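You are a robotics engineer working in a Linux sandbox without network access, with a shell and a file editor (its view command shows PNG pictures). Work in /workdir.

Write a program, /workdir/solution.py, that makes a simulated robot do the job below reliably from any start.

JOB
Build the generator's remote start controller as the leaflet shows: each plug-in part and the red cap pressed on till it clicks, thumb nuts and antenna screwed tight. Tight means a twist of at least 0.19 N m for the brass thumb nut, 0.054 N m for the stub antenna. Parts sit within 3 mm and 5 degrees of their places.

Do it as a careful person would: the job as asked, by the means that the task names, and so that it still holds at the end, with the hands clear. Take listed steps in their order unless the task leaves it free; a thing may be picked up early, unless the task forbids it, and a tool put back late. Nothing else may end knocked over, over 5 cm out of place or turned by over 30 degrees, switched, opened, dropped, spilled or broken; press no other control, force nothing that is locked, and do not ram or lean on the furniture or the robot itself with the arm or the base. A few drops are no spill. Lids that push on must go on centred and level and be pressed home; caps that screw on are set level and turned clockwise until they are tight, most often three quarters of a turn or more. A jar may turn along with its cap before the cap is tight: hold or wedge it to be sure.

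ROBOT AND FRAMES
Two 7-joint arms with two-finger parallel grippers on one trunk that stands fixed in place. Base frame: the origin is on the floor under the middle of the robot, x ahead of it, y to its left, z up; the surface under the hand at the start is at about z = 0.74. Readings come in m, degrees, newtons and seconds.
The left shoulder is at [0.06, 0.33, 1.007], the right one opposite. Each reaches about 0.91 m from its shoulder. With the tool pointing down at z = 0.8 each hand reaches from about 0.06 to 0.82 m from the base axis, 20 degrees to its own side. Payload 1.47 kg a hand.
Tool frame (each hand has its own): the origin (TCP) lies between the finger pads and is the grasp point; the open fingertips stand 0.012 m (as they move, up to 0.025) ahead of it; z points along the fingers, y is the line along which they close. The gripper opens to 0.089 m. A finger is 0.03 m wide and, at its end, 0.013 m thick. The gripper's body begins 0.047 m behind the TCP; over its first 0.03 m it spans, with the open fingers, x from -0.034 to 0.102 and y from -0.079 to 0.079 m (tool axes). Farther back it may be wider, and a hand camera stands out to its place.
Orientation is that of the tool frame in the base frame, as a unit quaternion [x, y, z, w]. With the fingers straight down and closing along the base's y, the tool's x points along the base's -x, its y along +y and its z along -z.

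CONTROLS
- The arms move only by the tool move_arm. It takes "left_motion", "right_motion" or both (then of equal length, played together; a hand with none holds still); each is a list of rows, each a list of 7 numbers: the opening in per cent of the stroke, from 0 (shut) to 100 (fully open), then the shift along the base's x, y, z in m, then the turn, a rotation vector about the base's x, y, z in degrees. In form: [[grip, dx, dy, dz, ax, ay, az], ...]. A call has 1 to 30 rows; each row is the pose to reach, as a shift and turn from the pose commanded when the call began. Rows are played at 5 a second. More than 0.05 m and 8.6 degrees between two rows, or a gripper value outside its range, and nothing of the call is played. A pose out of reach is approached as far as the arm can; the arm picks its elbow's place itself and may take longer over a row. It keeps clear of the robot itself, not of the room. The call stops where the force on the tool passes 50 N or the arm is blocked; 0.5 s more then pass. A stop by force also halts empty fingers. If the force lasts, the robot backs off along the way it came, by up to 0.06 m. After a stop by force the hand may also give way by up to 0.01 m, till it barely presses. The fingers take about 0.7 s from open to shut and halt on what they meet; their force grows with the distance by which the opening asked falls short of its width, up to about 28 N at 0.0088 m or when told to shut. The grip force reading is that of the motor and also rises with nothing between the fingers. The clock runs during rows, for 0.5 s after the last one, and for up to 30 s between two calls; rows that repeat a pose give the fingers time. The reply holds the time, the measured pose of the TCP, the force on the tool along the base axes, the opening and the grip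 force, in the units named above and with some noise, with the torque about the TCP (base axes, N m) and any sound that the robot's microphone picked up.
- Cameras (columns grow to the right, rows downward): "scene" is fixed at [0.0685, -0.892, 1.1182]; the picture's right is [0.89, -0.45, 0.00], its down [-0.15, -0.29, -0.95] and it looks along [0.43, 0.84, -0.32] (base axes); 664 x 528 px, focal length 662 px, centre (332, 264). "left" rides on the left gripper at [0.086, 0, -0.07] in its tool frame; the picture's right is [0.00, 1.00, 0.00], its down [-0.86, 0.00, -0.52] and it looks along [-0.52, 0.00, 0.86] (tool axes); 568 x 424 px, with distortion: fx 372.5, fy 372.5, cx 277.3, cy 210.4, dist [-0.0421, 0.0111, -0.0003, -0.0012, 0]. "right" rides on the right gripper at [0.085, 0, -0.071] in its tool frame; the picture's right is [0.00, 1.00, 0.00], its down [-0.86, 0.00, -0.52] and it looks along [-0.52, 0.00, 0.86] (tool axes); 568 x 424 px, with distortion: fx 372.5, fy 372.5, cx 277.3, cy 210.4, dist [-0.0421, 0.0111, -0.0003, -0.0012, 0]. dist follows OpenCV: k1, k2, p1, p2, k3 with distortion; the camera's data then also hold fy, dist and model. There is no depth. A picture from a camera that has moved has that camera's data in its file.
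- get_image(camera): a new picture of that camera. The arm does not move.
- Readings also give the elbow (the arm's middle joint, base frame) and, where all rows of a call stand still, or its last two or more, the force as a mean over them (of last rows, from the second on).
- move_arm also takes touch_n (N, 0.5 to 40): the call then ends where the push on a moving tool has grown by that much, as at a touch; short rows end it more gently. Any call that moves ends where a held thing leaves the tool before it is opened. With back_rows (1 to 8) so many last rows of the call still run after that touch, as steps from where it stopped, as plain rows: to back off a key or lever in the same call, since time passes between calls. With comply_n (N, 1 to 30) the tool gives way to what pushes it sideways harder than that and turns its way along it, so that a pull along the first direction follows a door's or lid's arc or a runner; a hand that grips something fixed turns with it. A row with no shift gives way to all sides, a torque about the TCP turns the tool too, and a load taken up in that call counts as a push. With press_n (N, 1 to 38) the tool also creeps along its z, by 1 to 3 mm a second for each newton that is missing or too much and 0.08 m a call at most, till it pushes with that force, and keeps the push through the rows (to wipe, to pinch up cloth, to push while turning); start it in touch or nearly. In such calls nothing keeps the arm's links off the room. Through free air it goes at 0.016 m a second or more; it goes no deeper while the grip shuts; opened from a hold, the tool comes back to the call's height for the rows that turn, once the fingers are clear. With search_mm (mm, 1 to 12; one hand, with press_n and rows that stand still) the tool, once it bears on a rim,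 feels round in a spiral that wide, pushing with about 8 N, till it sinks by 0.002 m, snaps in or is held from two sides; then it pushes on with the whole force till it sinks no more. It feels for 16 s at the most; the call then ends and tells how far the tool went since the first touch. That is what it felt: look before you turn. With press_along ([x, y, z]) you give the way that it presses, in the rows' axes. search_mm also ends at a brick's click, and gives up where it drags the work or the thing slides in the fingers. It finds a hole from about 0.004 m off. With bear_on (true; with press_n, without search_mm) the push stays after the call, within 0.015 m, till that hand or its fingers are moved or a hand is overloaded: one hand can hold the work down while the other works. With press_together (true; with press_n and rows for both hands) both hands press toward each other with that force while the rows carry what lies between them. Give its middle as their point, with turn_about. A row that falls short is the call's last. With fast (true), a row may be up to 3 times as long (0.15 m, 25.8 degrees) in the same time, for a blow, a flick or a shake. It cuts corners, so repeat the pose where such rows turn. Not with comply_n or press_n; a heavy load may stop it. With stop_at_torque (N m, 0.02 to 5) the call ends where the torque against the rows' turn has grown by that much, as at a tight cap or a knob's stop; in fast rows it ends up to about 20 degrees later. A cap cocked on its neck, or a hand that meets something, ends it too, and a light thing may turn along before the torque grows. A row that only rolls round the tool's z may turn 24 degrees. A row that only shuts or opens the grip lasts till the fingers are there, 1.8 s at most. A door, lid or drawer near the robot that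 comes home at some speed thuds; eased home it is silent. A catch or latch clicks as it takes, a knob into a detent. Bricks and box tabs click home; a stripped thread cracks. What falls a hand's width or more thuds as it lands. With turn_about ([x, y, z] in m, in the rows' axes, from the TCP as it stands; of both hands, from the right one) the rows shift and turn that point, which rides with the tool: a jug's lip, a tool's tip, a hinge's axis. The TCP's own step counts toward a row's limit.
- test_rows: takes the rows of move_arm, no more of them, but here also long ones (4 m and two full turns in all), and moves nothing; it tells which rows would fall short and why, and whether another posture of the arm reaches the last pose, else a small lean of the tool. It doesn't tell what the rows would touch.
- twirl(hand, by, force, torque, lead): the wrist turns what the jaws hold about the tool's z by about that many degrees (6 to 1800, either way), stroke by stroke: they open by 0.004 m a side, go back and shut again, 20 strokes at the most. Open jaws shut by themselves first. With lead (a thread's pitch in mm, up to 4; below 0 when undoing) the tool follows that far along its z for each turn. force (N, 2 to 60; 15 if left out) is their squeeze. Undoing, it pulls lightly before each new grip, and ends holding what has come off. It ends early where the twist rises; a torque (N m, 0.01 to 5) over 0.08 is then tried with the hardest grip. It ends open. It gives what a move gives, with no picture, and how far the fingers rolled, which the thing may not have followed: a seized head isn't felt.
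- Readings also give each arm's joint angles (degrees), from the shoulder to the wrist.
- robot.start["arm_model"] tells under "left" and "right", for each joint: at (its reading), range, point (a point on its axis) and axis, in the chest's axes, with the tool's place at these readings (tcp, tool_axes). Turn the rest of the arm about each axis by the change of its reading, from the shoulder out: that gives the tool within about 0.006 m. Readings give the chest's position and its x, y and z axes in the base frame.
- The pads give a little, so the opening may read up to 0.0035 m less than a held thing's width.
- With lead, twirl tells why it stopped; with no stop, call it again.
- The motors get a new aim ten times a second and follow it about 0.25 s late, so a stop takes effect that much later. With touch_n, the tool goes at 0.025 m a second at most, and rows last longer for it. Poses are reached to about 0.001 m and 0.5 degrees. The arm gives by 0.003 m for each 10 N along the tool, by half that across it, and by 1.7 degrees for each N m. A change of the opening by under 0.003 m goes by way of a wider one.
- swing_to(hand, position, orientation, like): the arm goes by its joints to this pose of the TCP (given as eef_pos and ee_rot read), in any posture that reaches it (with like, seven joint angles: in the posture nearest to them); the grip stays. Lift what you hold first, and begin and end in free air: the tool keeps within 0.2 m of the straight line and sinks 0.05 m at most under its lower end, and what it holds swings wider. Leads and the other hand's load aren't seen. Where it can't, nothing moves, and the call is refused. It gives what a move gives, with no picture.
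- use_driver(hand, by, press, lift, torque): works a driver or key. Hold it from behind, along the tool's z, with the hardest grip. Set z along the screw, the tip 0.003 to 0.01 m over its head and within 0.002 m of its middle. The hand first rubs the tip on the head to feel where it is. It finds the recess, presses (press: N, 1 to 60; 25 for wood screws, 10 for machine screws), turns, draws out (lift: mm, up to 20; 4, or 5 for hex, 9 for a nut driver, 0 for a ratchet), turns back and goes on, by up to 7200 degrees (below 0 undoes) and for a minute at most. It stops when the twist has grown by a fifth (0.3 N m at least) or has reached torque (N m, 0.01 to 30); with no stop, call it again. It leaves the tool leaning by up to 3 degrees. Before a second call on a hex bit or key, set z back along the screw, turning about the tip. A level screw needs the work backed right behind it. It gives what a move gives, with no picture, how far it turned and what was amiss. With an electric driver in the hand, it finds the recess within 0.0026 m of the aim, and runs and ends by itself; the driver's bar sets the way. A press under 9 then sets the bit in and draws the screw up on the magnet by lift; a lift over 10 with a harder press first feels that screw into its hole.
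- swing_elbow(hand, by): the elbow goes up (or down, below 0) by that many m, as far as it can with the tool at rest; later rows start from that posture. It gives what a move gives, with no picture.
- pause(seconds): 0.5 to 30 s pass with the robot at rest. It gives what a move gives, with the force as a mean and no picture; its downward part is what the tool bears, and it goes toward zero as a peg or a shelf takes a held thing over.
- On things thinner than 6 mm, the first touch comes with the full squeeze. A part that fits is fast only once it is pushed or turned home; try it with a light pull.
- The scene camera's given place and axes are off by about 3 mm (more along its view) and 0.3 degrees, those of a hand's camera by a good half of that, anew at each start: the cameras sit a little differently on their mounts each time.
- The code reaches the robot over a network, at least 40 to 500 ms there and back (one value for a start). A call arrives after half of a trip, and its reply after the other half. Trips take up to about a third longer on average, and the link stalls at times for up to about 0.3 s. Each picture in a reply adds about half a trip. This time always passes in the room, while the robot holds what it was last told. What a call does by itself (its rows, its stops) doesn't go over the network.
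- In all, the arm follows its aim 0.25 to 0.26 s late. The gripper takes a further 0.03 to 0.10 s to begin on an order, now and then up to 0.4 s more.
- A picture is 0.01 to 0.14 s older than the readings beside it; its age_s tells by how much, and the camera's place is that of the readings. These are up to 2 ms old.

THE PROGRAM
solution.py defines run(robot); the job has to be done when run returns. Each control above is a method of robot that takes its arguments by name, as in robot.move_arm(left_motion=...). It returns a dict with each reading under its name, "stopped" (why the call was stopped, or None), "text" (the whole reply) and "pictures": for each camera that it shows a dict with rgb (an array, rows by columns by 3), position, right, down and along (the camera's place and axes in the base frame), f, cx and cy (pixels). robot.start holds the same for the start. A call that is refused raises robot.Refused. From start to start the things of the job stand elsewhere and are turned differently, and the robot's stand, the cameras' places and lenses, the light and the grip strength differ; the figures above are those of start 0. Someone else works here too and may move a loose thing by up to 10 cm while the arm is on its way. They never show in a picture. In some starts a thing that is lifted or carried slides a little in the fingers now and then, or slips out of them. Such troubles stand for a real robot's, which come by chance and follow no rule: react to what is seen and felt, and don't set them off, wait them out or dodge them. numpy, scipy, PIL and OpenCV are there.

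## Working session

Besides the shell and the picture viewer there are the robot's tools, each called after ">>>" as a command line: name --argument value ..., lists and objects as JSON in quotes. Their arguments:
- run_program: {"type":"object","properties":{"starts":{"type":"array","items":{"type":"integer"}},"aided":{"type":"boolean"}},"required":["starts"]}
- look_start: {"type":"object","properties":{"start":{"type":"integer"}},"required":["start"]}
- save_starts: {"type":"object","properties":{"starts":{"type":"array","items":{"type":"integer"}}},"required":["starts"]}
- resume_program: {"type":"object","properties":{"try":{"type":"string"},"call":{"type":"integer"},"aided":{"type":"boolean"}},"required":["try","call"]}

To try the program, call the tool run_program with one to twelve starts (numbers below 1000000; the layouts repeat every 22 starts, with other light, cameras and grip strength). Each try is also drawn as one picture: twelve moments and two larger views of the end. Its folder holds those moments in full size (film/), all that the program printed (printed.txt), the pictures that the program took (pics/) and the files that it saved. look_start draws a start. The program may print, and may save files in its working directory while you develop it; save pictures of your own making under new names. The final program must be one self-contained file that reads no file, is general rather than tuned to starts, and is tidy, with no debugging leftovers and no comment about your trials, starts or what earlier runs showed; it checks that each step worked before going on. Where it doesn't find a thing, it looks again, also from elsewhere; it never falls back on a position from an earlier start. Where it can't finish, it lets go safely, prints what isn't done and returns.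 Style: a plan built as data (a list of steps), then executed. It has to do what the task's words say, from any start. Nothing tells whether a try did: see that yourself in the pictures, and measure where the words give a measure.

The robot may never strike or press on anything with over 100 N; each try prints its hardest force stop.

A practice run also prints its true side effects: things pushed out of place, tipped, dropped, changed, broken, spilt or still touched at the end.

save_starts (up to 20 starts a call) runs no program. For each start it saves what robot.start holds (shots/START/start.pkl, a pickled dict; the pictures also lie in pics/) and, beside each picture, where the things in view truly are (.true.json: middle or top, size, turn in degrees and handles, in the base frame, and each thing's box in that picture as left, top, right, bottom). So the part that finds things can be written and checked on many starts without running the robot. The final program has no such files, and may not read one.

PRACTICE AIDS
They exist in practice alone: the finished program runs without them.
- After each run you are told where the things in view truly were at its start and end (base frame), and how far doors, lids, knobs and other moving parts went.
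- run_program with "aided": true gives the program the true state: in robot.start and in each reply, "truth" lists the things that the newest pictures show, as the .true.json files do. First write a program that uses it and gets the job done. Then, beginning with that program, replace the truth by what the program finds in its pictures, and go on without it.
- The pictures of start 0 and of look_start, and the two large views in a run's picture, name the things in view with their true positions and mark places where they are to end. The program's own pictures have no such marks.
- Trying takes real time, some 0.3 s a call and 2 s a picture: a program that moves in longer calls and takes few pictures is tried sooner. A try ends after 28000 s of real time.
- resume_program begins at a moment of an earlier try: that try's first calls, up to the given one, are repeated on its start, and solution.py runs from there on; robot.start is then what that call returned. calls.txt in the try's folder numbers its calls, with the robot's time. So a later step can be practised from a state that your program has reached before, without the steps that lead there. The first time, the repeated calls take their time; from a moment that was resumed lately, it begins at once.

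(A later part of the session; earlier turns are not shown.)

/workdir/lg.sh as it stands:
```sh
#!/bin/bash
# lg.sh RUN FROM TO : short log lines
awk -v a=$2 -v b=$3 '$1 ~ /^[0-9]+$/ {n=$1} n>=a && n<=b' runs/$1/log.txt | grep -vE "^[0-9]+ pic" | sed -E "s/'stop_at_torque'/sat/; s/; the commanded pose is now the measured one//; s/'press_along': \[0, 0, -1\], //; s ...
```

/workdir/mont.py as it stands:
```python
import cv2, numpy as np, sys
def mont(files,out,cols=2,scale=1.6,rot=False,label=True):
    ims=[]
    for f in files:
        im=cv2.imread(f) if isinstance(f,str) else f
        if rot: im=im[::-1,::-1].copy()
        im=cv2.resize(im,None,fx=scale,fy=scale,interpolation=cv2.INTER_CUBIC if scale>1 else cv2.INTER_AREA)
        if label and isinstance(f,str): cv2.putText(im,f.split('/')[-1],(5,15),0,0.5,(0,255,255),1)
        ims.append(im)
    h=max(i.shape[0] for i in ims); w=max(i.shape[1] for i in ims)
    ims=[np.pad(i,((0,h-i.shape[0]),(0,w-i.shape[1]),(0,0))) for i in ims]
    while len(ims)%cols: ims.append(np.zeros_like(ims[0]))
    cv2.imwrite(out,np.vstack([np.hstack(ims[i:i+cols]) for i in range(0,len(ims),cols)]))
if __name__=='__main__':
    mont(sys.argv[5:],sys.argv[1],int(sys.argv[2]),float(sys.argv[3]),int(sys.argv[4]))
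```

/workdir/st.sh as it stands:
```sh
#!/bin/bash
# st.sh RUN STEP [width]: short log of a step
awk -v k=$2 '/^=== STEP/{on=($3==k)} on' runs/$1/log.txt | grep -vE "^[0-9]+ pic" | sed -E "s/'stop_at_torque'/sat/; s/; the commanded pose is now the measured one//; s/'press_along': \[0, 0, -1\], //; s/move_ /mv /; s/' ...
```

```bash
cd /workdir; ./lg.sh 027_start146 935 975 200 | cut -c1-200; grep -E "^THING" runs/027_start146/log.txt; ls runs/027_start146 | grep -v "^[od]_" 
```

```text
935 mv r 2204.0 {touch_n: 3.5 n: 9 to: [0 0.1 -0.2 -26.3 0 -0.1 -0.3]} p [540.7 -50.6 853.5] F [0.4 0.1 -3.8] T [-0.04 0.04 -0.04] g 70.4 27.5 STOP9: TOUCH; 
HEIGHT 1.0 off [ 0.5 -0.1]
HEIGHT 1.0 off [ 0.5 -0.1]
HEIGHT 1.0 off [ 0.5 -0.1]
RELEASE clear cover [545.38 -50.62 758.96 0.04 -0.06 -89.89]
936 mv r 2205.2 {n: 1 to: [86 0 0 0 0 0 0.0]} p [540.8 -50.9 853.4] F [0.2 0.2 -0.6] T [-0.02 0.01 0.02] g 76.6 0.1
937 mv r 2206.4 {n: 3 to: [86 0 0 45.0 0 0 0.0]} p [541.1 -50.1 899.3] F [-0.7 -1.0 -0.3] T [-0.02 -0.02 0.02] g 76.4 0.2
938 swing r 2212.2  p [544.5 -137.8 974.0] F [-1.1 0.2 -0.5] T [-0.03 0.01 0.0] g 76.9 0.1
939 mv r 2212.9 {n: 1 to: [86 0 0 0 0 0 0.0]} p [544.5 -137.7 973.9] F [0.9 0.1 -0.3] T [-0.01 0.05 0.03] g 76.9 0.0
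941 swing r 2218.9  p [457.5 -50.3 973.8] F [0.9 0 -0.5] T [0.02 0 -0.01] g 76.9 0.1
942 mv r 2219.7 {n: 1 to: [86 0 0 0 0 0 0.0]} p [457.8 -50.2 974.0] F [-0.3 0.9 0.0] T [0 0 -0.01] g 76.9 0.0
INSPECT clear cover at [545.0 -51.0 803.0] tilt 0 moved 0.5 support 0.56 cpu 4 TRUTH d [-0.8 0.1 -0.4] tilt 0/0 yaw -90/-90
SAVED s15 call 943
=== STEP 16 brass thumb nut cpu 501
944 swing r 2229.4  p [300 -450.5 1039.8] F [0.2 -0.8 -0.7] T [-0.01 -0.01 -0.02] g 76.9 0.0
945 swing l 2231.6  p [521.6 351.6 835.6] F [0.8 0.3 -0.4] T [-0.03 0.01 0.03] g 31.2 0.1
946 mv l 2232.4 {n: 1 to: [35 0 0 0 0 0 0.0]} p [521.5 352.1 835.8] F [0.3 -0.1 -1.2] T [0.01 0 0.0] g 31.2 0.1
948 swing l 2238.3  p [529.3 323.8 835.0] F [0.7 0.3 1.1] T [-0.02 0 0.03] g 31.2 0.0
949 mv l 2239.1 {n: 1 to: [35 0 0 0 0 0 0.0]} p [529.3 323.8 835.1] F [-1.0 0.7 0.1] T [0.06 0.01 0.01] g 31.2 0.1
INSPECT brass thumb nut at [540 340 747.0] tilt 0 moved 2.8 support 0.55 cpu 5 
TAKE brass thumb nut left tilt 0 0 firm 1.68 slack 0.006 width 0.025 goal [544.69 97.52 768.5] 0
951 mv l 2246.0 {n: 1 to: [42 0 0 0 0 0 0.0]} p [529.3 323.8 835.1] F [-0.1 -0.1 0.4] T [0.04 -0.03 -0.03] g 37.2 0.1
952 swing l 2248.4  p [540.3 339.4 807.6] F [-0.4 -0.2 0.2] T [-0.01 -0.01 0.0] g 37.2 0.1
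THERE True 525 3.1 0.4 
954 mv l 2250.1 {n: 2 to: [42 -0.3 1.5 -24.7 0 -0.2 0.2]} p [539.5 340.8 783.5] F [0.2 0 0.2] T [0.01 -0.01 0.0] g 37.2 0.0
955 mv l 2250.9 {n: 1 to: [42 0.6 -1.0 -0.2 0.1 -0.1 0.2]} p [540.2 340.2 783.2] F [-0.4 -0.3 0.9] T [-0.01 0 0.04] g 37.2 0.0
956 mv l 2251.7 {n: 1 to: [42 -0.1 -0.4 0.1 -0.2 0.3 -0.3]} p [540.5 340 783.2] F [0.1 0 0.0] T [-0.03 0.02 -0.02] g 37.2 0.0
957 mv l 2253.1 {touch_n: 5 n: 4 to: [42 -0.4 -0.2 -16.0 0.1 -0.1 0.2]} p [539.2 339.0 767.8] F [-0.8 -1.2 0.8] T [0 -0.02 -0.03] g 37.2 0.1
958 mv l 2254.3 {n: 1 to: [0 0 0 0 0 0 0.0]} p [539.5 339.5 767.7] F [0 -0.2 -0.6] T [0.01 0.01 -0.01] g 25.4 27.7
959 mv l 2256.9 {touch_n: 15 n: 2 to: [0 0 0 45.0 0 0 0.0]} p [538.4 339.3 811.6] F [-0.1 -0.4 -0.5] T [-0.02 -0.02 -0.02] g 25.4 27.6
960 swing l 2261.0  p [545.1 99.0 829.9] F [0.2 -0.1 0.5] T [0.03 0.01 0.0] g 0.1 22.4 heard: thud stopped (left hand): the held thing left the tool
RECOVER the left arm did not get where it was sent
961 mv l 2262.2 {n: 3 to: [0 0 0 45.0 0 0 0.0]} p [545.2 99.0 875.2] F [-0.3 -0.4 -0.4] T [-0.01 0.01 0.01] g 0.1 22.3 heard: thud
RECOVER the brass thumb nut is not where it was
962 mv l 2263.3 {n: 3 to: [0 0 0 45.0 0 0 0.0]} p [544.8 99.7 919.2] F [-0.1 -0.1 -0.1] T [0.03 -0.01 0.04] g 0.1 21.8
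963 swing l 2269.7  p [502.3 99.5 945.1] F [0 0.3 0.0] T [0.01 -0.04 0.0] g 0.1 22.3
964 mv l 2270.5 {n: 1 to: [0 0 0 0 0 0 0.0]} p [502.3 99.7 944.9] F [0.3 -0.3 -0.2] T [0.03 -0.01 -0.04] g 0.1 22.2
966 swing l 2277.4  p [530.6 140.3 944.8] F [0.6 0.5 0.5] T [-0.01 0.02 0.02] g 0.1 22.5
967 mv l 2278.2 {n: 1 to: [0 0 0 0 0 0 0.0]} p [530.7 140.2 944.8] F [0.6 0.3 -0.1] T [-0.03 0.01 -0.02] g 0.1 22.4
969 swing l 2287.6  p [517.9 66.4 945.5] F [-0.3 -0.6 -0.5] T [-0.02 -0.01 -0.02] g 0.1 22.9
970 mv l 2288.3 {n: 1 to: [0 0 0 0 0 0 0.0]} p [517.0 66.6 945.0] F [0.7 -0.1 -0.3] T [0 0.02 0.02] g 0.1 22.0
972 swing l 2293.2  p [573.1 132.1 945.3] F [0 0.5 0.1] T [0.02 -0.03 0.02] g 0.1 22.1
973 mv l 2294.0 {n: 1 to: [0 0 0 0 0 0 0.0]} p [573.1 132.1 945.2] F [-0.2 0.8 0.0] T [0.01 0.01 0.0] g 0.1 22.0
975 swing l 2301.6  p [495.7 151.1 836.3] F [-0.1 0.7 -0.7] T [0 -0.03 -0.02] g 0.1 22.7
THING base [545.0, -50.0, 762.0] 0
THING circuit board [512.0, 319.0, 755.0] 0
THING clear cover [767.0, -61.0, 785.0] 0
THING leaflet [997.0, -52.0, 872.0] 0
THING tray [559.0, -375.0, 751.0] 0
THING peg board [728.0, 293.0, 753.0] 0
THING yellow blade fuse [424.0, -221.0, 744.0] 87
THING green blade fuse [491.0, -551.0, 744.0] 87
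THING green terminal block [804.0, -264.0, 753.0] 0
THING red mushroom cap [518.0, -7.0, 770.0] 0
THING red blade fuse [623.0, -242.0, 744.0] 87
THING red timer module [725.0, -376.0, 750.0] 0
THING blue blade fuse [428.0, -367.0, 744.0] 87
THING blue wireless module [764.0, -322.0, 750.0] 0
THING orange terminal block [687.0, -262.0, 753.0] 0
THING brass thumb nut [648.0, 445.0, 747.0] 0
THING brass thumb nut [423.0, 116.0, 748.0] 0
THING brass thumb nut [536.0, 60.0, 765.0] 0
THING brass thumb nut [507.0, 134.0, 750.0] 41
THING cube relay [634.0, -550.0, 751.0] 90
THING cube relay [708.0, -302.0, 751.0] 90
THING cube relay [552.0, -552.0, 760.0] 0
THING stub antenna [764.0, 339.0, 800.0] 0
THING cube relay [548.0, -247.0, 751.0] 90
calls.txt
film
film.png
log.txt
pics
printed.txt
solution.py
```

```bash
cd /workdir; for d in runs/0[12]*; do n=$(grep -c "held thing left" $d/log.txt 2>/dev/null); t=$(grep -c "^TAKE" $d/log.txt 2>/dev/null); [ "${t:-0}" -gt 10 ] && echo -n "$(basename $d):$n/$t  "; done; echo; grep -H "held thing left" runs/0[12]*/log.txt | sed -E 's/runs\///; s/\/log.txt//; s/stopped \((left|right) hand\): the held thing left the tool.*//' | cut -c1-190
```

```text
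019_start4:0/49  019_start5:0/54  021_start132:4/26  021_start136:0/14  021_start137:1/47  022_start138:0/38  022_start139:0/38  022_start140:2/37  022_start141:0/33  022_start142:0/32  022_start2211:0/15  025_start143:0/31  025_start144:0/27  025_start145:0/40  027_start146:2/62  027_start147:1/82  027_start148:4/60  027_start150:0/56  027_start151:2/31  
012_start3:258 move_ r 445.0 {'n': 3, 'to': [4, 0.0, 0.0, 45.0, 0.0, 0.0, 0.0]} p [500.5, -20.6, 820.3] F [0.6, -0.6, 0.8] T [0.01, -0.01, 0.0] g 2.5 0.1 stops so far: 1, the hardest at 59 N
021_start132:190 move_ l 442.3 {'n': 1, 'to': [0, 0.0, 0.0, 30.0, 0.0, 0.0, 0.0]} p [493.3, 140.3, 844.0] F [0.7, 0.0, -0.6] T [-0.02, -0.01, -0.03] g 0.4 21.5 stops so far: 1, the hardest a
021_start132:213 move_ l 489.2 {'n': 3, 'to': [0, 0.0, 0.0, 45.0, 0.0, 0.0, 0.0]} p [496.0, 139.9, 842.3] F [0.8, -0.4, 1.1] T [0.02, -0.03, 0.0] g 0.0 22.7 stops so far: 1, the hardest at 5
021_start132:276 swing l 652.4  p [463.1, 340.2, 815.8] F [-1.1, -0.4, -0.2] T [-0.01, 0.0, -0.02] g 0.0 22.9 stops so far: 1, the hardest at 50 N 
021_start132:300 move_ l 704.0 {'n': 3, 'to': [0, 0.0, 0.0, 45.0, 0.0, 0.0, 0.0]} p [460.0, 339.4, 805.8] F [0.2, -0.4, 0.5] T [0.06, 0.03, -0.04] g 0.1 22.8 stops so far: 1, the hardest at 
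021_start133:448 move_ l 1119.2 {'n': 1, 'to': [0, 0.0, 0.0, 30.0, 0.0, 0.0, 0.0]} p [498.1, 138.9, 835.4] F [0.5, -1.1, -1.1] T [-0.02, 0.01, -0.04] g 0.0 22.6 stops so far: 1, the hardest 
021_start133:472 move_ l 1164.2 {'n': 1, 'to': [0, 0.0, 0.0, 30.0, 0.0, 0.0, 0.0]} p [497.5, 140.0, 834.1] F [0.0, 1.3, -0.3] T [-0.01, 0.01, -0.01] g 0.0 22.8 stops so far: 2, the hardest a
021_start133:496 move_ l 1211.5 {'n': 1, 'to': [0, 0.0, 0.0, 30.0, 0.0, 0.0, 0.0]} p [495.6, 140.1, 833.4] F [-0.2, 0.2, 0.3] T [0.02, 0.03, -0.02] g 0.0 22.8 stops so far: 3, the hardest at
021_start133:521 swing l 1259.1  p [496.0, 141.3, 837.7] F [0.4, 0.0, -0.1] T [0.06, 0.01, 0.01] g 0.1 22.6 stops so far: 5, the hardest at 50 N 
021_start133:545 swing l 1310.0  p [497.6, 143.3, 825.9] F [0.4, -0.6, 1.8] T [0.02, 0.03, 0.02] g 0.1 23.0 stops so far: 7, the hardest at 50 N 
021_start134:264 move_ l 706.5 {'n': 3, 'to': [0, 0.0, 0.0, 45.0, 0.0, 0.0, 0.0]} p [491.5, -148.9, 848.1] F [-0.6, 0.6, -0.3] T [-0.04, 0.01, -0.02] g 0.1 18.8 stopped in row 3 (left hand):
021_start134:288 move_ l 765.6 {'n': 3, 'to': [0, 0.0, 0.0, 45.0, 0.0, 0.0, 0.0]} p [496.0, -146.2, 832.1] F [0.9, -0.7, 3.1] T [0.0, -0.05, 0.02] g 0.0 19.1 stopped in row 3 (left hand): th
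021_start134:313 move_ l 828.6 {'n': 1, 'to': [0, 0.0, 0.0, 30.0, 0.0, 0.0, 0.0]} p [493.8, -145.0, 843.5] F [0.7, -1.2, -1.3] T [-0.03, 0.01, -0.01] g 0.0 18.7 stops so far: 1, the hardest 
021_start134:362 swing l 946.0  p [493.7, -142.5, 833.5] F [0.1, -0.4, 1.0] T [-0.01, 0.03, 0.0] g 0.0 18.7 stops so far: 3, the hardest at 50 N 
021_start134:387 move_ l 1004.5 {'n': 3, 'to': [0, 0.0, 0.0, 45.0, 0.0, 0.0, 0.0]} p [490.2, -150.7, 851.3] F [0.2, -0.3, -1.4] T [-0.09, 0.04, 0.04] g 0.0 18.7 stops so far: 3, the hardest 
021_start135:243 swing l 503.6  p [651.2, 309.7, 813.1] F [1.4, 0.4, 1.6] T [-0.01, -0.01, 0.01] g 0.0 22.7 stops so far: 3, the hardest at 63 N 
021_start137:265 move_ l 731.2 {'n': 3, 'to': [0, 0.0, 0.0, 45.0, 0.0, 0.0, 0.0]} p [494.3, 5.2, 845.3] F [1.6, 0.7, 0.2] T [-0.03, 0.03, -0.01] g 0.0 18.8 stopped in row 3 (left hand): the 
022_start140:931 move_ r 2190.2 {'touch_n': 15, 'n': 2, 'to': [0, 0.0, 0.0, 45.0, 0.0, 0.0, 0.0]} p [706.5, -43.0, 875.8] F [-0.3, -0.7, -0.5] T [0.01, -0.01, -0.02] g 0.0 23.0 stopped in ro
022_start140:932 move_ r 2191.0 {'n': 3, 'to': [0, 0.0, 0.0, 45.0, 0.0, 0.0, 0.0]} p [706.6, -43.2, 876.0] F [0.2, 0.7, 1.1] T [0.01, -0.04, 0.0] g 0.0 22.9 stopped in row 1 (right hand): th
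027_start146:118 move_ r 279.6 {'n': 3, 'to': [0, 0.0, 0.0, 45.0, 0.0, 0.0, 0.0]} p [535.9, 77.1, 831.7] F [0.0, 0.3, 1.2] T [0.01, 0.02, -0.01] g 0.2 21.3 stopped in row 2 (right hand): the
027_start146:960 swing l 2261.0  p [545.1, 99.0, 829.9] F [0.2, -0.1, 0.5] T [0.03, 0.01, 0.0] g 0.1 22.4 heard: thud 
027_start147:695 swing r 2045.3  p [623.3, -375.4, 828.6] F [-0.2, 0.2, -0.5] T [0.02, -0.07, 0.0] g 0.1 13.6 
027_start148:102 move_ l 246.2 {'touch_n': 15, 'n': 2, 'to': [0, 0.0, 0.0, 45.0, 0.0, 0.0, 0.0]} p [515.6, 403.4, 812.0] F [0.0, 0.5, 0.1] T [-0.01, 0.0, 0.0] g 0.0 23.6 stopped in row 2 (le
027_start148:568 swing r 1600.3  p [493.3, -31.9, 882.9] F [0.6, -0.2, -0.2] T [0.0, -0.03, 0.03] g 0.0 19.9 
027_start148:870 swing l 2432.3  p [521.6, 341.6, 802.5] F [-0.7, -0.1, -0.7] T [0.01, 0.0, -0.04] g 0.1 22.7 
027_start148:952 swing l 2707.9  p [519.7, 340.1, 800.8] F [0.2, -0.1, 0.7] T [-0.03, 0.02, -0.02] g 0.0 23.1 
027_start149:230 move_ r 750.2 {'stop_at_torque': 0.1, 'n': 30, 'to': [34, 0.0, 0.0, 0.0, 0.0, 0.0, 0.0]} p [348.0, 88.1, 810.4] F [0.7, -0.4, 2.8] T [0.01, 0.03, -0.01] g 24.9 0.4 stops so 
027_start151:393 move_ r 1057.1 {'touch_n': 15, 'n': 2, 'to': [0, 0.0, 0.0, 45.0, 0.0, 0.0, 0.0]} p [418.3, -129.1, 811.4] F [0.5, -0.2, 0.5] T [0.03, -0.01, 0.04] g 0.0 17.2 stopped in row 
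027_start151:463 swing l 1198.6  p [417.6, -95.2, 841.4] F [0.2, 0.2, -1.1] T [0.01, -0.01, 0.02] g 0.0 18.1 heard: thud 
```

```bash
cd /workdir; ./lg.sh 027_start151 440 466 200 | cut -c1-210; grep -E "^THING" runs/027_start151/log.txt | head -8
```

```text
THERE True 767 3.4 0.49 TRUTH d [-1.1 0.2 0.1] tilt 89/87 yaw 34/-101
441 mv r 1161.2 {n: 2 to: [52 -0.1 0.1 -24.6 -0.1 -0.1 0.2]} p [419.4 -102.4 777.9] F [-0.2 -0.5 0.4] T [0 -0.06 -0.02] g 46.3 0.0
442 mv r 1162.3 {touch_n: 5 n: 3 to: [52 0.1 0.2 -11.1 0 -0.1 -0.1]} p [419.4 -102.0 767.3] F [-0.3 0.4 -0.7] T [0.01 -0.01 0.02] g 46.3 0.0
443 mv r 1163.3 {n: 1 to: [0 0 0 0 0 0 0.0]} p [419.3 -101.1 769.3] F [-1.2 -1.2 5.5] T [0.05 0.09 -0.01] g 22.1 22.0
444 mv r 1164.6 {n: 1 to: [51 0 0 0 0 0 0.0]} p [419.1 -101.1 769.4] F [-0.5 0 -0.8] T [0 -0.02 0.04] g 45.1 0.1
RECOVER the fingers did not close on the green blade fuse as they should
445 mv r 1165.8 {n: 3 to: [51 0 0 45.0 0 0 0.0]} p [419.6 -102.1 811.4] F [-1.1 0.2 0.8] T [0.02 -0.02 -0.02] g 45.1 0.0
446 swing r 1167.0  p [404.0 -104.8 835.2] F [0.5 0.4 -0.2] T [-0.03 0.01 -0.02] g 45.1 0.2
447 mv r 1167.7 {n: 1 to: [51 0 0 0 0 0 0.0]} p [404.3 -104.7 835.1] F [0.3 0.4 0.2] T [-0.01 -0.04 0.01] g 45.1 0.1
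449 swing r 1173.5  p [429.5 -128.8 835.3] F [1.1 -0.2 -0.5] T [-0.01 -0.01 -0.02] g 45.1 0.0
450 mv r 1174.3 {n: 1 to: [51 0 0 0 0 0 0.0]} p [429.4 -128.7 835.3] F [0.3 -0.6 0.1] T [-0.01 -0.01 -0.02] g 45.1 0.1
INSPECT green blade fuse at [429.0 -97.0 744.0] tilt 88.8 moved 6.6 support 0.61 cpu 5 TRUTH d [-1.0 -0.3 -0.3] tilt 89/87 yaw 91/-99
TAKE green blade fuse left tilt 0 0 firm 0.44 slack 0.006 width 0.033 goal [520.99 314.84 743.97] 89
452 mv l 1181.9 {n: 1 to: [51 0 0 0 0 0 0.0]} p [299.8 450 1040.1] F [0.3 0 0.5] T [0 -0.03 -0.02] g 44.9 0.1
453 swing r 1184.2  p [300 -449.9 1040.1] F [-0.3 -0.4 0.2] T [0.03 -0.03 0.01] g 45.1 0.0
454 swing l 1189.4  p [417.9 -95.5 801.4] F [0.7 0 -1.4] T [-0.03 -0.03 0.02] g 44.9 0.0
THERE True 767 2.9 0.21 TRUTH d [-1.0 -0.3 -0.3] tilt 89/87 yaw 91/-99
456 mv l 1190.8 {n: 2 to: [51 -0.1 -0.1 -24.8 0 0 0.2]} p [417.6 -95.5 777.6] F [-0.7 0.3 -0.1] T [-0.01 -0.01 0.01] g 44.9 0.0
457 mv l 1191.6 {n: 1 to: [51 0.4 0.1 -0.7 -0.1 0 0.1]} p [418.4 -95.4 776.3] F [0.8 -0.2 -0.1] T [0.01 0 0.01] g 44.9 0.2
458 mv l 1192.3 {n: 1 to: [51 -0.4 0 0.6 -0.1 0 -0.4]} p [417.6 -96.0 777.4] F [0 -0.5 0.6] T [0.02 -0.01 -0.01] g 44.9 0.1
459 mv l 1193.5 {touch_n: 5 n: 3 to: [51 0.4 0.6 -10.6 0.2 -0.1 0.1]} p [418.5 -95.3 766.4] F [-0.4 0.9 0.1] T [-0.01 -0.02 0.0] g 44.9 0.0
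460 mv l 1194.5 {n: 1 to: [0 0 0 0 0 0 0.0]} p [418.3 -95.4 766.5] F [0 -0.5 0.2] T [-0.01 0 0.0] g 32.8 22.3
461 mv l 1196.8 {touch_n: 15 n: 2 to: [0 0 0 45.0 0 0 0.0]} p [417.8 -94.9 811.4] F [0 0.2 -0.3] T [0 0.01 -0.02] g 32.8 22.2
462 mv l 1197.8 {n: 1 to: [0 0 0 30 0 0 0.0]} p [417.4 -94.8 841.2] F [0.1 0.3 -0.8] T [0.01 0.01 0.0] g 0 18.7
463 swing l 1198.6  p [417.6 -95.2 841.4] F [0.2 0.2 -1.1] T [0.01 -0.01 0.02] g 0 18.1 heard: thud stopped (left hand): the held thing left the tool
RECOVER the left arm did not get where it was sent
464 mv l 1199.7 {n: 3 to: [0 0 0 45.0 0 0 0.0]} p [417.6 -95.1 886.7] F [-0.4 0.9 0.0] T [0.02 -0.01 0.01] g 0 17.5
RECOVER the green blade fuse is not where it was
465 mv l 1200.9 {n: 3 to: [0 0 0 45.0 0 0 0.0]} p [417.3 -95.4 930.9] F [-0.6 0.3 -0.2] T [-0.03 0 0.0] g 0 18.0
466 swing l 1206.4  p [299.6 450.2 1040.1] F [-0.5 -0.6 0.5] T [-0.01 0.01 0.0] g 0 17.8
THING base [545.0, -0.0, 762.0] 0
THING circuit board [511.0, 363.0, 755.0] 0
THING clear cover [773.0, -3.0, 785.0] 0
THING leaflet [994.0, -18.0, 872.0] 0
THING tray [559.0, -326.0, 751.0] 0
THING peg board [693.0, 336.0, 753.0] 0
THING yellow blade fuse [715.0, -188.0, 744.0] 87
THING green terminal block [566.0, -471.0, 747.0] 90
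```

```bash
cd /workdir; ./st.sh 027_start151 4 200 | grep -E "INSPECT|TAKE|RECOVER|THERE|HOLD|RELEASE|to: \[0 0 0 0 0 0|left the tool" | head -30; grep "THING green blade" runs/027_start151/log.txt; sed -n 1,200p src/c_models.py | grep -n -A16 "def fuse_shape"
```

```text
INSPECT green blade fuse at [418.0 -130 744.0] tilt 86.9 moved 0.3 support 0.63 cpu 17 TRUTH d [0 0 -0.4] tilt 87/87 yaw 98/-81
TAKE green blade fuse right tilt 0 0 firm 0.65 slack 0.006 width 0.034 goal [519.37 -320.48 763.29] 87
THERE True 767 1.8 0.38 TRUTH d [0 0 -0.4] tilt 87/87 yaw 98/-81
392 mv r 1054.4 {n: 1 to: [0 0 0 0 0 0 0.0]} p [419.2 -129.0 766.4] F [-0.8 0 -0.1] T [-0.01 0 0.01] g 32.9 22.1
393 mv r 1057.1 {touch_n: 15 n: 2 to: [0 0 0 45.0 0 0 0.0]} p [418.3 -129.1 811.4] F [0.5 -0.2 0.5] T [0.03 -0.01 0.04] g 0 17.2 STOP2: the held thing left the tool
RECOVER the green blade fuse is not where it was
396 mv r 1063.5 {n: 1 to: [0 0 0 0 0 0 0.0]} p [373.7 -128.9 944.8] F [1.7 -0.3 0.3] T [0.03 -0.02 0.02] g 0 17.5
399 mv r 1070.9 {n: 1 to: [0 0 0 0 0 0 0.0]} p [401.7 -169.5 945.2] F [1.2 0.5 0.0] T [0 -0.04 0.02] g 0 17.6
402 mv r 1079.5 {n: 1 to: [0 0 0 0 0 0 0.0]} p [395.4 -116.0 834.4] F [-0.3 -1.3 0.7] T [-0.02 0 -0.01] g 0 17.4
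405 mv r 1086.0 {n: 1 to: [0 0 0 0 0 0 0.0]} p [420.2 -140 834.8] F [-0.3 -0.1 -1.1] T [0.01 -0.02 -0.03] g 0 17.3
INSPECT green blade fuse at [420 -116.0 744.0] tilt 86.9 moved 0.4 support 0.62 cpu 9 TRUTH d [-0.5 0.1 -0.3] tilt 87/87 yaw 94/-86
TAKE green blade fuse right tilt 0 0 firm 0.5 slack 0.0045000000000000005 width 0.042 goal [522.25 -330.46 763.3] 87
THERE True 748 3.2 0.51 TRUTH d [-0.5 0.1 -0.3] tilt 87/87 yaw 94/-86
414 mv r 1108.7 {n: 1 to: [0 0 0 0 0 0 0.0]} p [408.0 -108.3 768.1] F [-1.6 -0.5 4.8] T [0.03 -0.1 0.01] g 25.6 21.5
RECOVER the fingers did not close on the green blade fuse as they should
INSPECT green blade fuse at [429.0 -110 744.0] tilt 86.9 moved 12.5 support 0.64 cpu 4 TRUTH d [-0.6 -0.3 -0.1] tilt 87/87 yaw 79/-101
TAKE green blade fuse right tilt 0 0 firm 0.4 slack 0.006 width 0.034 goal [521.19 -320.53 763.3] 87
THERE True 724 2.0 0.46 TRUTH d [-0.6 -0.3 -0.1] tilt 87/87 yaw 79/-101
430 mv r 1135.2 {n: 1 to: [0 0 0 0 0 0 0.0]} p [418.2 -108.5 768.8] F [-0.4 -1.0 4.9] T [-0.01 0.02 0.01] g 22.1 22.0
RECOVER the fingers did not close on the green blade fuse as they should
INSPECT green blade fuse at [429.0 -104.0 744.0] tilt 88.8 moved 6.5 support 0.58 cpu 3 TRUTH d [-1.1 0.2 0.1] tilt 89/87 yaw 34/-101
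TAKE green blade fuse right tilt 0 0 firm 0.79 slack 0.006 width 0.033 goal [516.19 -322.22 764.22] 89
THERE True 767 3.4 0.49 TRUTH d [-1.1 0.2 0.1] tilt 89/87 yaw 34/-101
443 mv r 1163.3 {n: 1 to: [0 0 0 0 0 0 0.0]} p [419.3 -101.1 769.3] F [-1.2 -1.2 5.5] T [0.05 0.09 -0.01] g 22.1 22.0
RECOVER the fingers did not close on the green blade fuse as they should
INSPECT green blade fuse at [429.0 -97.0 744.0] tilt 88.8 moved 6.6 support 0.61 cpu 5 TRUTH d [-1.0 -0.3 -0.3] tilt 89/87 yaw 91/-99
TAKE green blade fuse left tilt 0 0 firm 0.44 slack 0.006 width 0.033 goal [520.99 314.84 743.97] 89
THERE True 767 2.9 0.21 TRUTH d [-1.0 -0.3 -0.3] tilt 89/87 yaw 91/-99
460 mv l 1194.5 {n: 1 to: [0 0 0 0 0 0 0.0]} p [418.3 -95.4 766.5] F [0 -0.5 0.2] T [-0.01 0 0.0] g 32.8 22.3
463 swing l 1198.6  p [417.6 -95.2 841.4] F [0.2 0.2 -1.1] T [0.01 -0.01 0.02] g 0 18.1 heard: thud stopped (left hand): the held thing left the tool
THING green blade fuse [418.0, -130.0, 744.0] 87
84:def fuse_shape(colour):
85-    return Shape([box(colour, 6.6, 28.5, 0, 18.2), box(colour, 8.6, 29.1, 18.2, 21.6)]
86-                 + [box('metal', 0.8, 8, -11.1, 0, 0, b * 8) for b in SIDES], 3.5)
87-
88-
89-def block_shape(colour):
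90-    poles = BLOCK_POLES[colour]
91-    solids = [box(colour, 7.6 * poles - 0.4, 14.7, 0, 17.8), box(colour, 7.6 * poles - 4.6, 7.3, -8, 0)]
92-    for x in 7.6 * (np.arange(poles) - (poles - 1) / 2):
93-        solids += [disc('metal', 4.8, 17.8, 18.7, x, 2.1, top=3.8), box('hole', 4.8, 0.05, 5, 12, x, -7.375)]
94-    return Shape(solids, 3.5)
95-
96-
97-def module_shape(colour):
98-    on_top = {'blue': [box('metal', 18.4, 17.8, 9.7, 13.6, -5.2)],
99-              'red': [box('black', 12, 16, 9.7, 13.6, -8), disc('cream', 9.8, 9.7, 13.5, 9)]}
100-    return Shape([box('black', 30, 22.8, 0, 7.9), box(colour, 35.9, 26, 7.9, 9.7), box('metal', 24, 1.2, -7.3, 0, 0, 8),
```

```bash
cd /workdir; python3 om.py '027_start151:*39[0-9]_insp*' '027_start151:*4[0-5][0-9]_insp*' 2>&1 | tail -2; cat om.py
```

```text
import sys,glob,cv2,numpy as np
ims=[]
for p in sys.argv[1:]:
    run,pat=p.split(':')
    for f in sorted(glob.glob(f'runs/*{run}/o_{pat}*.jpg'),key=lambda f:int(f.split('o_')[-1].split('_')[0]))[:8]:
        im=cv2.imread(f); s=300/max(im.shape[:2]); im=cv2.resize(im,None,fx=s,fy=s,interpolation=cv2.INTER_AREA)
        o=np.zeros((300,300,3),np.uint8); o[:im.shape[0],:im.shape[1]]=im; cv2.putText(o,run[-3:]+' '+f.split('o_')[-1][:-4],(3,14),0,0.5,(0,255,255)); ims.append(o)
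ims=ims[:16]
while len(ims)%4: ims.append(0*ims[0])
cv2.imwrite('v/a.jpg',np.vstack([np.hstack(ims[i:i+4]) for i in range(0,len(ims),4)]),[1,88])
```

```bash
cd /workdir; for d in runs/025* runs/027*; do f=$(ls -tr $d/ | head -3 | tail -1); echo "$(basename $d) first $(stat -c %y $d/$(ls -tr $d | grep -E '^(o_|d_)' | head -1) | cut -c12-19) sol $(stat -c %y $d/solution.py | cut -c12-19) log $(stat -c %y $d/log.txt | cut -c12-19) calls $(wc -l < $d/calls.txt) pics $(grep -c ' pic ' $d/log.txt) $(grep '=== STEP' $d/log.txt | tail -1)"; done
```

```text
025_start140 first 18:49:30 sol 18:40:12 log 19:00:58 calls 365 pics 61 === STEP 19 stub antenna cpu 312
025_start143 first 18:49:31 sol 18:40:14 log 19:31:03 calls 1159 pics 162 === STEP 19 stub antenna cpu 555
025_start144 first 18:49:51 sol 18:40:14 log 19:28:51 calls 1045 pics 138 === STEP 19 stub antenna cpu 517
025_start145 first 18:49:25 sol 18:40:12 log 19:36:40 calls 1250 pics 187 === STEP 19 stub antenna cpu 696
027_start146 first 20:00:13 sol 19:51:07 log 21:24:50 calls 2308 pics 483 === STEP 19 stub antenna cpu 1091
027_start147 first 20:01:13 sol 19:51:20 log 21:38:01 calls 2574 pics 368 === STEP 19 stub antenna cpu 1102
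027_start148 first 20:01:08 sol 19:51:07 log 21:23:44 calls 1749 pics 284 === STEP 19 stub antenna cpu 1358
027_start149 first 19:59:26 sol 19:51:07 log 20:17:15 calls 332 pics 42 === STEP 3 yellow blade fuse cpu 182
027_start150 first 20:01:22 sol 19:51:19 log 21:14:51 calls 1658 pics 251 === STEP 19 stub antenna cpu 855
027_start151 first 19:59:25 sol 19:51:07 log 20:45:14 calls 1253 pics 189 === STEP 19 stub antenna cpu 486
```

```bash
cd /workdir; ./st.sh 027_start147 6 200 | grep -E "INSPECT|TAKE|RECOVER|RELEASE" | head -14;  ./st.sh 027_start150 18 200 | grep -E "INSPECT|TAKE|RECOVER|RELEASE" | head -14; cat dev.py
```

```text
INSPECT blue blade fuse at [421.0 -152.0 744.0] tilt 86.9 moved 0.4 support 0.68 cpu 9 TRUTH d [0.1 -0.4 -0.1] tilt 87/87 yaw -132/48
TAKE blue blade fuse left tilt 0 0 firm 0.77 slack 0.006 width 0.042 goal [561.93 324.87 743.3] 87
RELEASE blue blade fuse [562.54 324.72 741.64 51.45 -75.28 54.32]
INSPECT blue blade fuse at [561.0 322.0 744.0] tilt 86.9 moved 2.9 support 0.64 cpu 4 TRUTH d [-0.5 0 -0.3] tilt 87/87 yaw 67/-113
TAKE blue blade fuse left tilt 2 2 firm 1.33 slack 0.006 width 0.029 goal [562.62 324.54 743.3] 87
RELEASE blue blade fuse [563.41 324.43 741.8 45.22 -78.48 48.06]
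INSPECT blue blade fuse at [561.0 322.0 744.0] tilt 86.9 moved 2.5 support 0.62 cpu 5 TRUTH d [0.4 0.6 -0.1] tilt 87/87 yaw 61/-120
TAKE blue blade fuse left tilt 2 2 firm 1.38 slack 0.006 width 0.029 goal [562.62 324.54 743.3] 87
RELEASE blue blade fuse [562.38 324.63 743.26 44.91 -78.38 47.8]
INSPECT blue blade fuse at [560 319.0 744.0] tilt 86.9 moved 0.9 support 0.64 cpu 4 TRUTH d [0 0.4 -0.0] tilt 87/87 yaw 60/-121
TAKE blue blade fuse left tilt 2 2 firm 0.82 slack 0.006 width 0.029 goal [562.62 324.54 743.3] 87
RELEASE blue blade fuse [563.64 324.25 743.49 45.41 -78.28 47.69]
INSPECT blue blade fuse at [560 320 744.0] tilt 86.8 moved 0.9 support 0.63 cpu 4 TRUTH d [-0.7 0.3 -0.1] tilt 87/87 yaw 60/-121
TAKE blue blade fuse left tilt 17 17 firm 0.94 slack 0.006 width 0.029 goal [562.62 324.54 743.3] 87
INSPECT red mushroom cap at [538.0 487.0 752.0] tilt 179.4 moved 46.1 support 0.54 cpu 5 TRUTH d [0.2 0.2 0.5] tilt 179/180 yaw -43/-40
TAKE red mushroom cap left tilt 61 30 firm 1.33 slack 0.006 width 0.038 goal [490.73 312.22 758.8] 90
RELEASE red mushroom cap [490.66 312.73 759.61 -104.37 -37.36 -103.84]
INSPECT red mushroom cap at [527.0 343.0 753.0] tilt 173.1 moved 46.7 support 0.57 cpu 4 TRUTH d [0.2 0 1.0] tilt 173/180 yaw 14/-113
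TAKE red mushroom cap left tilt 23 60 firm 1.59 slack 0.006 width 0.038 goal [506.05 330.48 758.8] 90
RELEASE red mushroom cap [505.57 329.6 757.53 46.93 -81.16 46.48]
INSPECT red mushroom cap at [484.0 289.0 753.0] tilt 176.3 moved 46.4 support 0.57 cpu 5 TRUTH d [0 0.2 0.7] tilt 176/180 yaw -27/143
TAKE red mushroom cap left tilt 26 60 firm 1.42 slack 0.006 width 0.038 goal [502.1 251.92 758.8] 90
RELEASE red mushroom cap [501.68 250.87 757.78 77.12 64.48 -75.92]
INSPECT red mushroom cap at [495.0 210 752.0] tilt 179.3 moved 42.3 support 0.55 cpu 4 TRUTH d [0.9 0.5 0.4] tilt 179/180 yaw -58/52
TAKE red mushroom cap left tilt 61 30 firm 1.29 slack 0.006 width 0.038 goal [502.1 308.08 758.8] 90
RELEASE red mushroom cap [501.89 307.77 759.34 -76.63 63.92 76.61]
INSPECT red mushroom cap at [494.0 353.0 752.0] tilt 177.0 moved 46.3 support 0.56 cpu 5 TRUTH d [0.8 0 -0.2] tilt 177/180 yaw -60/73
TAKE red mushroom cap left tilt 27 60 firm 1.32 slack 0.006 width 0.038 goal [497.9 251.92 758.8] 90
import json,glob,pickle,time,sys,os
os.environ['OMP_NUM_THREADS']=os.environ['OPENBLAS_NUM_THREADS']='1'
for _f in sorted(glob.glob('/workdir/src/[a-y]_*.py')): exec(compile(open(_f).read(),_f,'exec'))
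cv2.setNumThreads(1)
from mont import mont
np.set_printoptions(precision=3,suppress=True,linewidth=170)
MOUNT0=pose(np.array([[0,1,0],[-0.8563,0,-0.5166],[-0.5166,0,0.8563]]).T,(0.086,0,-0.07))
def load_view(f,cam,gap=89):
    p=json.load(open(f[:-4]+'.json')); p['rgb']=cv2.imread(f)[...,::-1]
    v=View(p,cam); v.name=f
    if 'scene' not in f:
        T=v.stated@inv(MOUNT0); v.gripper=Hull([(s,T) for s in fingers_shape(round(gap)).solids+knuckles(gap)])
    return v
def load_run(d,start=False):
    cams={h:Camera() for h in('left','right')}
    return [load_view(f,cams[f[:-4].split('_')[-1]]) for f in sorted(glob.glob(d+'/pics/*.png')) if 'scene' not in f and (start or '/000_' not in f)],cams
def truth(st):
    th={}
    for c in ['scene','left','right']:
        for t in json.load(open(f'/workdir/shots/{st%22}/pics/000_{c}.true.json'))['things']: th[(t['name'],tuple(t['centre']))]=t
    return list(th.values())
def showfix(c): return step_between(np.eye(4),c.fix)*np.r_[[1000]*3,[57.3]*3]
def ortho(view,T,xr,yr,z=0,res=0.25,grid=10):
    xs=np.arange(xr[0],xr[1],res); ys=np.arange(yr[1],yr[0],-res)
    P=np.stack(np.broadcast_arrays(xs[None],ys[:,None],z),-1)*MM
    uv=view.project(apply(T,P.reshape(-1,3))).reshape(len(ys),len(xs),2)
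    im=cv2.remap(view.rgb,uv.astype(np.float32),None,cv2.INTER_CUBIC)[...,::-1].copy()
    if grid:
        for x in range(int(np.ceil(xr[0]/grid))*grid,xr[1],grid):
            u=int((x-xr[0])/res)
            for y in range(int(np.ceil(yr[0]/grid))*grid,yr[1],grid):
                cv2.drawMarker(im,(u,int((yr[1]-y)/res)),(255,0,255),cv2.MARKER_CROSS,4)
                if x==0: cv2.putText(im,str(y),(2,int((yr[1]-y)/res)+4),0,0.35,(0,255,255))
            cv2.putText(im,str(x),(u-8,10),0,0.35,(0,255,255))
    return im
def overlay(view,items,scale=3,half=None,centre=None,gamma=0.8):
    im=view.rgb[...,::-1]; o=np.zeros(2)
    if half:
        c=view.project(apply(items[0][1],items[0][0].middle) if centre is None else centre); o=np.round(c-half)
        im=cv2.warpAffine(np.ascontiguousarray(im),np.array([[1,0,-o[0]],[0,1,-o[1]]]),(2*half,2*half))
    im=cv2.resize(im,None,fx=scale,fy=scale,interpolation=cv2.INTER_CUBIC)
    im=(255*(im/255.)**gamma).astype('uint8')
    for k,(s,T) in enumerate(items):
        seen=s.edges_seen(apply(inv(T),view.eye))
        P=s.edges.points[seen]; d=s.edges.spans[seen]*0.3
        ok=apply(inv(view.place)@T,P)[:,2]>0.02
        a=(view.project(apply(T,P-d))-o+0.5)*scale-0.5; b=(view.project(apply(T,P+d))-o+0.5)*scale-0.5
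        for p,q in zip(a[ok],b[ok]):
            if np.abs(p).max()<5000 and np.abs(q).max()<5000: cv2.line(im,tuple((p*16).astype(int)),tuple((q*16).astype(int)),(255,255,0) if k==0 else (255,0,255),1,cv2.LINE_AA,4)
    return np.ascontiguousarray(im[::-1,::-1])
def sdir(st): return (glob.glob(f'/workdir/runs/009_start{st}')+glob.glob(f'/workdir/runs/010_start{st}'))[0]
def survey(st):
    d=sdir(st); cams={h:Camera() for h in('left','right')}
    V={h:[load_view(f,cams[h]) for f in sorted(glob.glob(d+f'/pics/*{h}.png'))] for h in cams}
    data=pickle.load(open(d+'/data.pkl','rb'))
    th={(t['name'],tuple(t['centre'])):t for n,ts in data['truths'] for t in ts}
    for t in truth(st): th[(t['name'],tuple(t['centre']))]=t
    return V,cams,list(th.values())
BYNAME={k.name:k for k in [BASE,TRAY,PEG_BOARD,LEAFLET,BOARD,COVER,*PARTS]}
def scene(st):
    C=pickle.load(open('/workdir/cal.pkl','rb'))
    V,cams,th=survey(st)
    for h in cams: cams[h].fix,cams[h].balance=C[st][h][1:]; learn_colours(cams[h],V[h])
    things=[Thing(BYNAME[n],T) for n,T in C[st]['things']]
    return V,cams,th,things
def load_dump(f):
    d=pickle.load(open(f,'rb')); cams=[]
    for fix,bal in d['cams']:
        c=Camera(); c.fix,c.balance=fix,bal; cams.append(c)
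    views=[]
    for p in d['views']:
        S=p['stated']; rgb=cv2.imdecode(p['png'],1)
        pic=dict(rgb=rgb,position=S[:3,3],right=S[:3,0],down=S[:3,1],along=S[:3,2],f=np.ravel(p['f'])[0],fy=np.ravel(p['f'])[-1],cx=p['centre'][0],cy=p['centre'][1],dist=p['dist'])
        sol=[]
        for dd,T in p['gripper']:
            s=Solid.__new__(Solid); s.__dict__.update(dd); sol.append((s,T))
        views.append(View(pic,cams[p['cam']],Hull(sol)))
    d['views']=views; d['cams']=cams
    th=[]
    for n,T,fit in d['things']: t=Thing(BYNAME[n],T); t.fitted=t.sure=fit; th.append(t)
    d['things']=th; d['kind']=BYNAME[d['name']]
    for c in cams:
        vs=[v for v in views if v.camera is c]
        if vs: learn_colours(c,vs)
    return d
class FakeRobot:
    class Refused(Exception): pass
def load_state(start,tag,cls=None):
    st=pickle.load(open(f'/workdir/states/{start}_{tag}.pkl','rb')); r=FakeRobot(); r.start=st['start']; S=(cls or Job)(r)
    for n,T,f in st['things']: S.things.append(Thing(BYNAME[n],T)); S.things[-1].fitted=S.things[-1].sure=f
    return S
def load_survey(run,start):
    st=pickle.load(open(f'/workdir/states/{start}_s-1.pkl','rb')); S=load_state(start,'s-1'); cams={}
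    for a,(fix,bal,room,*_) in zip(S.arms,st['arms']):
        a.camera.fix,a.camera.balance,a.camera.room=fix,bal,room; a.camera.materials=material_densities(bal); cams[a.name]=a.camera
    fs=[f for f in sorted(glob.glob(f'/workdir/runs/{run}/pics/*.png')) if 'scene' not in f and int(os.path.basename(f).split('_')[0])<=st['n']]
    return S,[load_view(f,cams[f[:-4].split('_')[-1]]) for f in fs]
```

```bash
cd /workdir; cat mem.txt | tail -3; grep -n -A12 "def cap_shape\|def nut_shape\|def antenna_shape" src/c_models.py | grep -v "^--" | cut -c1-170 | head -30; for d in runs/019* runs/02[1257]*; do grep -E "(INSPECT|TAKE) red mushroom" $d/log.txt | awk -v n=$(basename $d) 'BEGIN{printf n": "} /INSPECT/{for(i=1;i<=NF;i++) if($i=="tilt"){printf "[%d] ", $(i+1); break}} /TAKE/{printf "%s%s/%s>%s(z%d) ", substr($5,1,1),$7,$8,$NF,$(NF-1)+0} END{print ""}' | cut -c1-420; done | grep "\["
```

```text
21:42 358
21:43 363
21:44 354
104:def nut_shape():
105-    return Shape([disc('brass', 13.6, 0, 4.7), disc('brass', 24.6, 4.7, 13.4), disc('brass', 24.6, 13.4, 14.4, top=23.4),
106-                  spot('hole', 6.5, 14.4), spot('hole', 6.5, -0.05)], 3.5)
107-
108-
109:def cap_shape():
110-    return Shape([disc('red', 20, 0, 12), disc('red', 37.6, 12, 19.6), disc('red', 37.6, 19.6, 24.2, top=18), spot('hole', 8, -0.05)], 4.5)
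111-
112-
113:def antenna_shape():
114-    return Shape([disc('black', 14, 0, 22), disc('black', 14, 22, 27.5, top=9.7), disc('black', 9.7, 27.5, 85, top=8.2)], 4)
115-
116-
117-def fingertip(gap):
118-    """How far the fingertips stand ahead of the TCP at an opening."""
119-    return (math.sqrt(55 ** 2 - (gap / MM / 2 - 8.9) ** 2) - 30) * MM
120-
121-
122-@functools.cache
123-def fingers_shape(gap_mm):
124-    tip, solids = fingertip(gap_mm * MM) / MM, []
125-    for b in SIDES:
019_start20: [0] l10/10>-0.01](z0) 
019_start7: [8] l3/10>75.25](z0) 
022_start139: [13] l6/20>0(z740) [15] l5/20>0(z740) [0] l0/0>0(z833) 
022_start140: [1] l2/0>0(z740) [0] l0/0>0(z833) 
022_start141: [0] l0/0>0(z833) 
022_start142: [11] r2/10>0(z760) [2] r3/0>0(z833) 
022_start2211: [0] l0/0>0(z833) 
025_start140: [0] r0/0>0(z760) [2] r3/0>0(z833) 
025_start143: [0] l0/0>0(z833) 
025_start144: [1] l2/0>0(z740) [0] l0/0>0(z833) 
025_start145: [0] l0/0>0(z833) 
027_start146: [1] r38/50>90(z778) [178] r28/60>90(z778) [176] r27/60>90(z778) [175] r36/50>90(z778) [180] r60/30>90(z778) [178] l61/30>90(z758) [174] l25/60>90(z758) [178] l29/60>90(z758) [173] l33/50>90(z758) [177] l28/60>90(z758) [176] l27/60>90(z758) [179] l59/30>90(z758) [179] l59/30>90(z758) [178] l59/30>90(z758) [178] l59/30>90(z758) [175] l26/60>90(z758) [179] l60/30>90(z758) [177] l62/30>90(z758) [98] r59/40>
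027_start147: [0] l10/10>0(z833) 
027_start148: [0] l0/0>0(z833) 
027_start150: [2] l37/50>90(z758) [179] l61/30>90(z758) [173] l23/60>90(z758) [176] l26/60>90(z758) [179] l61/30>90(z758) [177] l27/60>90(z758) [177] l57/30>90(z758) [177] l58/30>90(z758) [178] l61/30>90(z758) [176] l27/60>90(z758) [178] r61/30>90(z778) [176] r27/60>90(z778) [178] r59/30>90(z778) [178] r61/30>90(z778) [176] r27/60>90(z778) [178] r61/30>90(z778) [168] r19/60>90(z778) [178] r61/30>90(z778) [176] r56/30
027_start151: [0] l20/20>0(z740) [0] l0/0>0(z833) 
```

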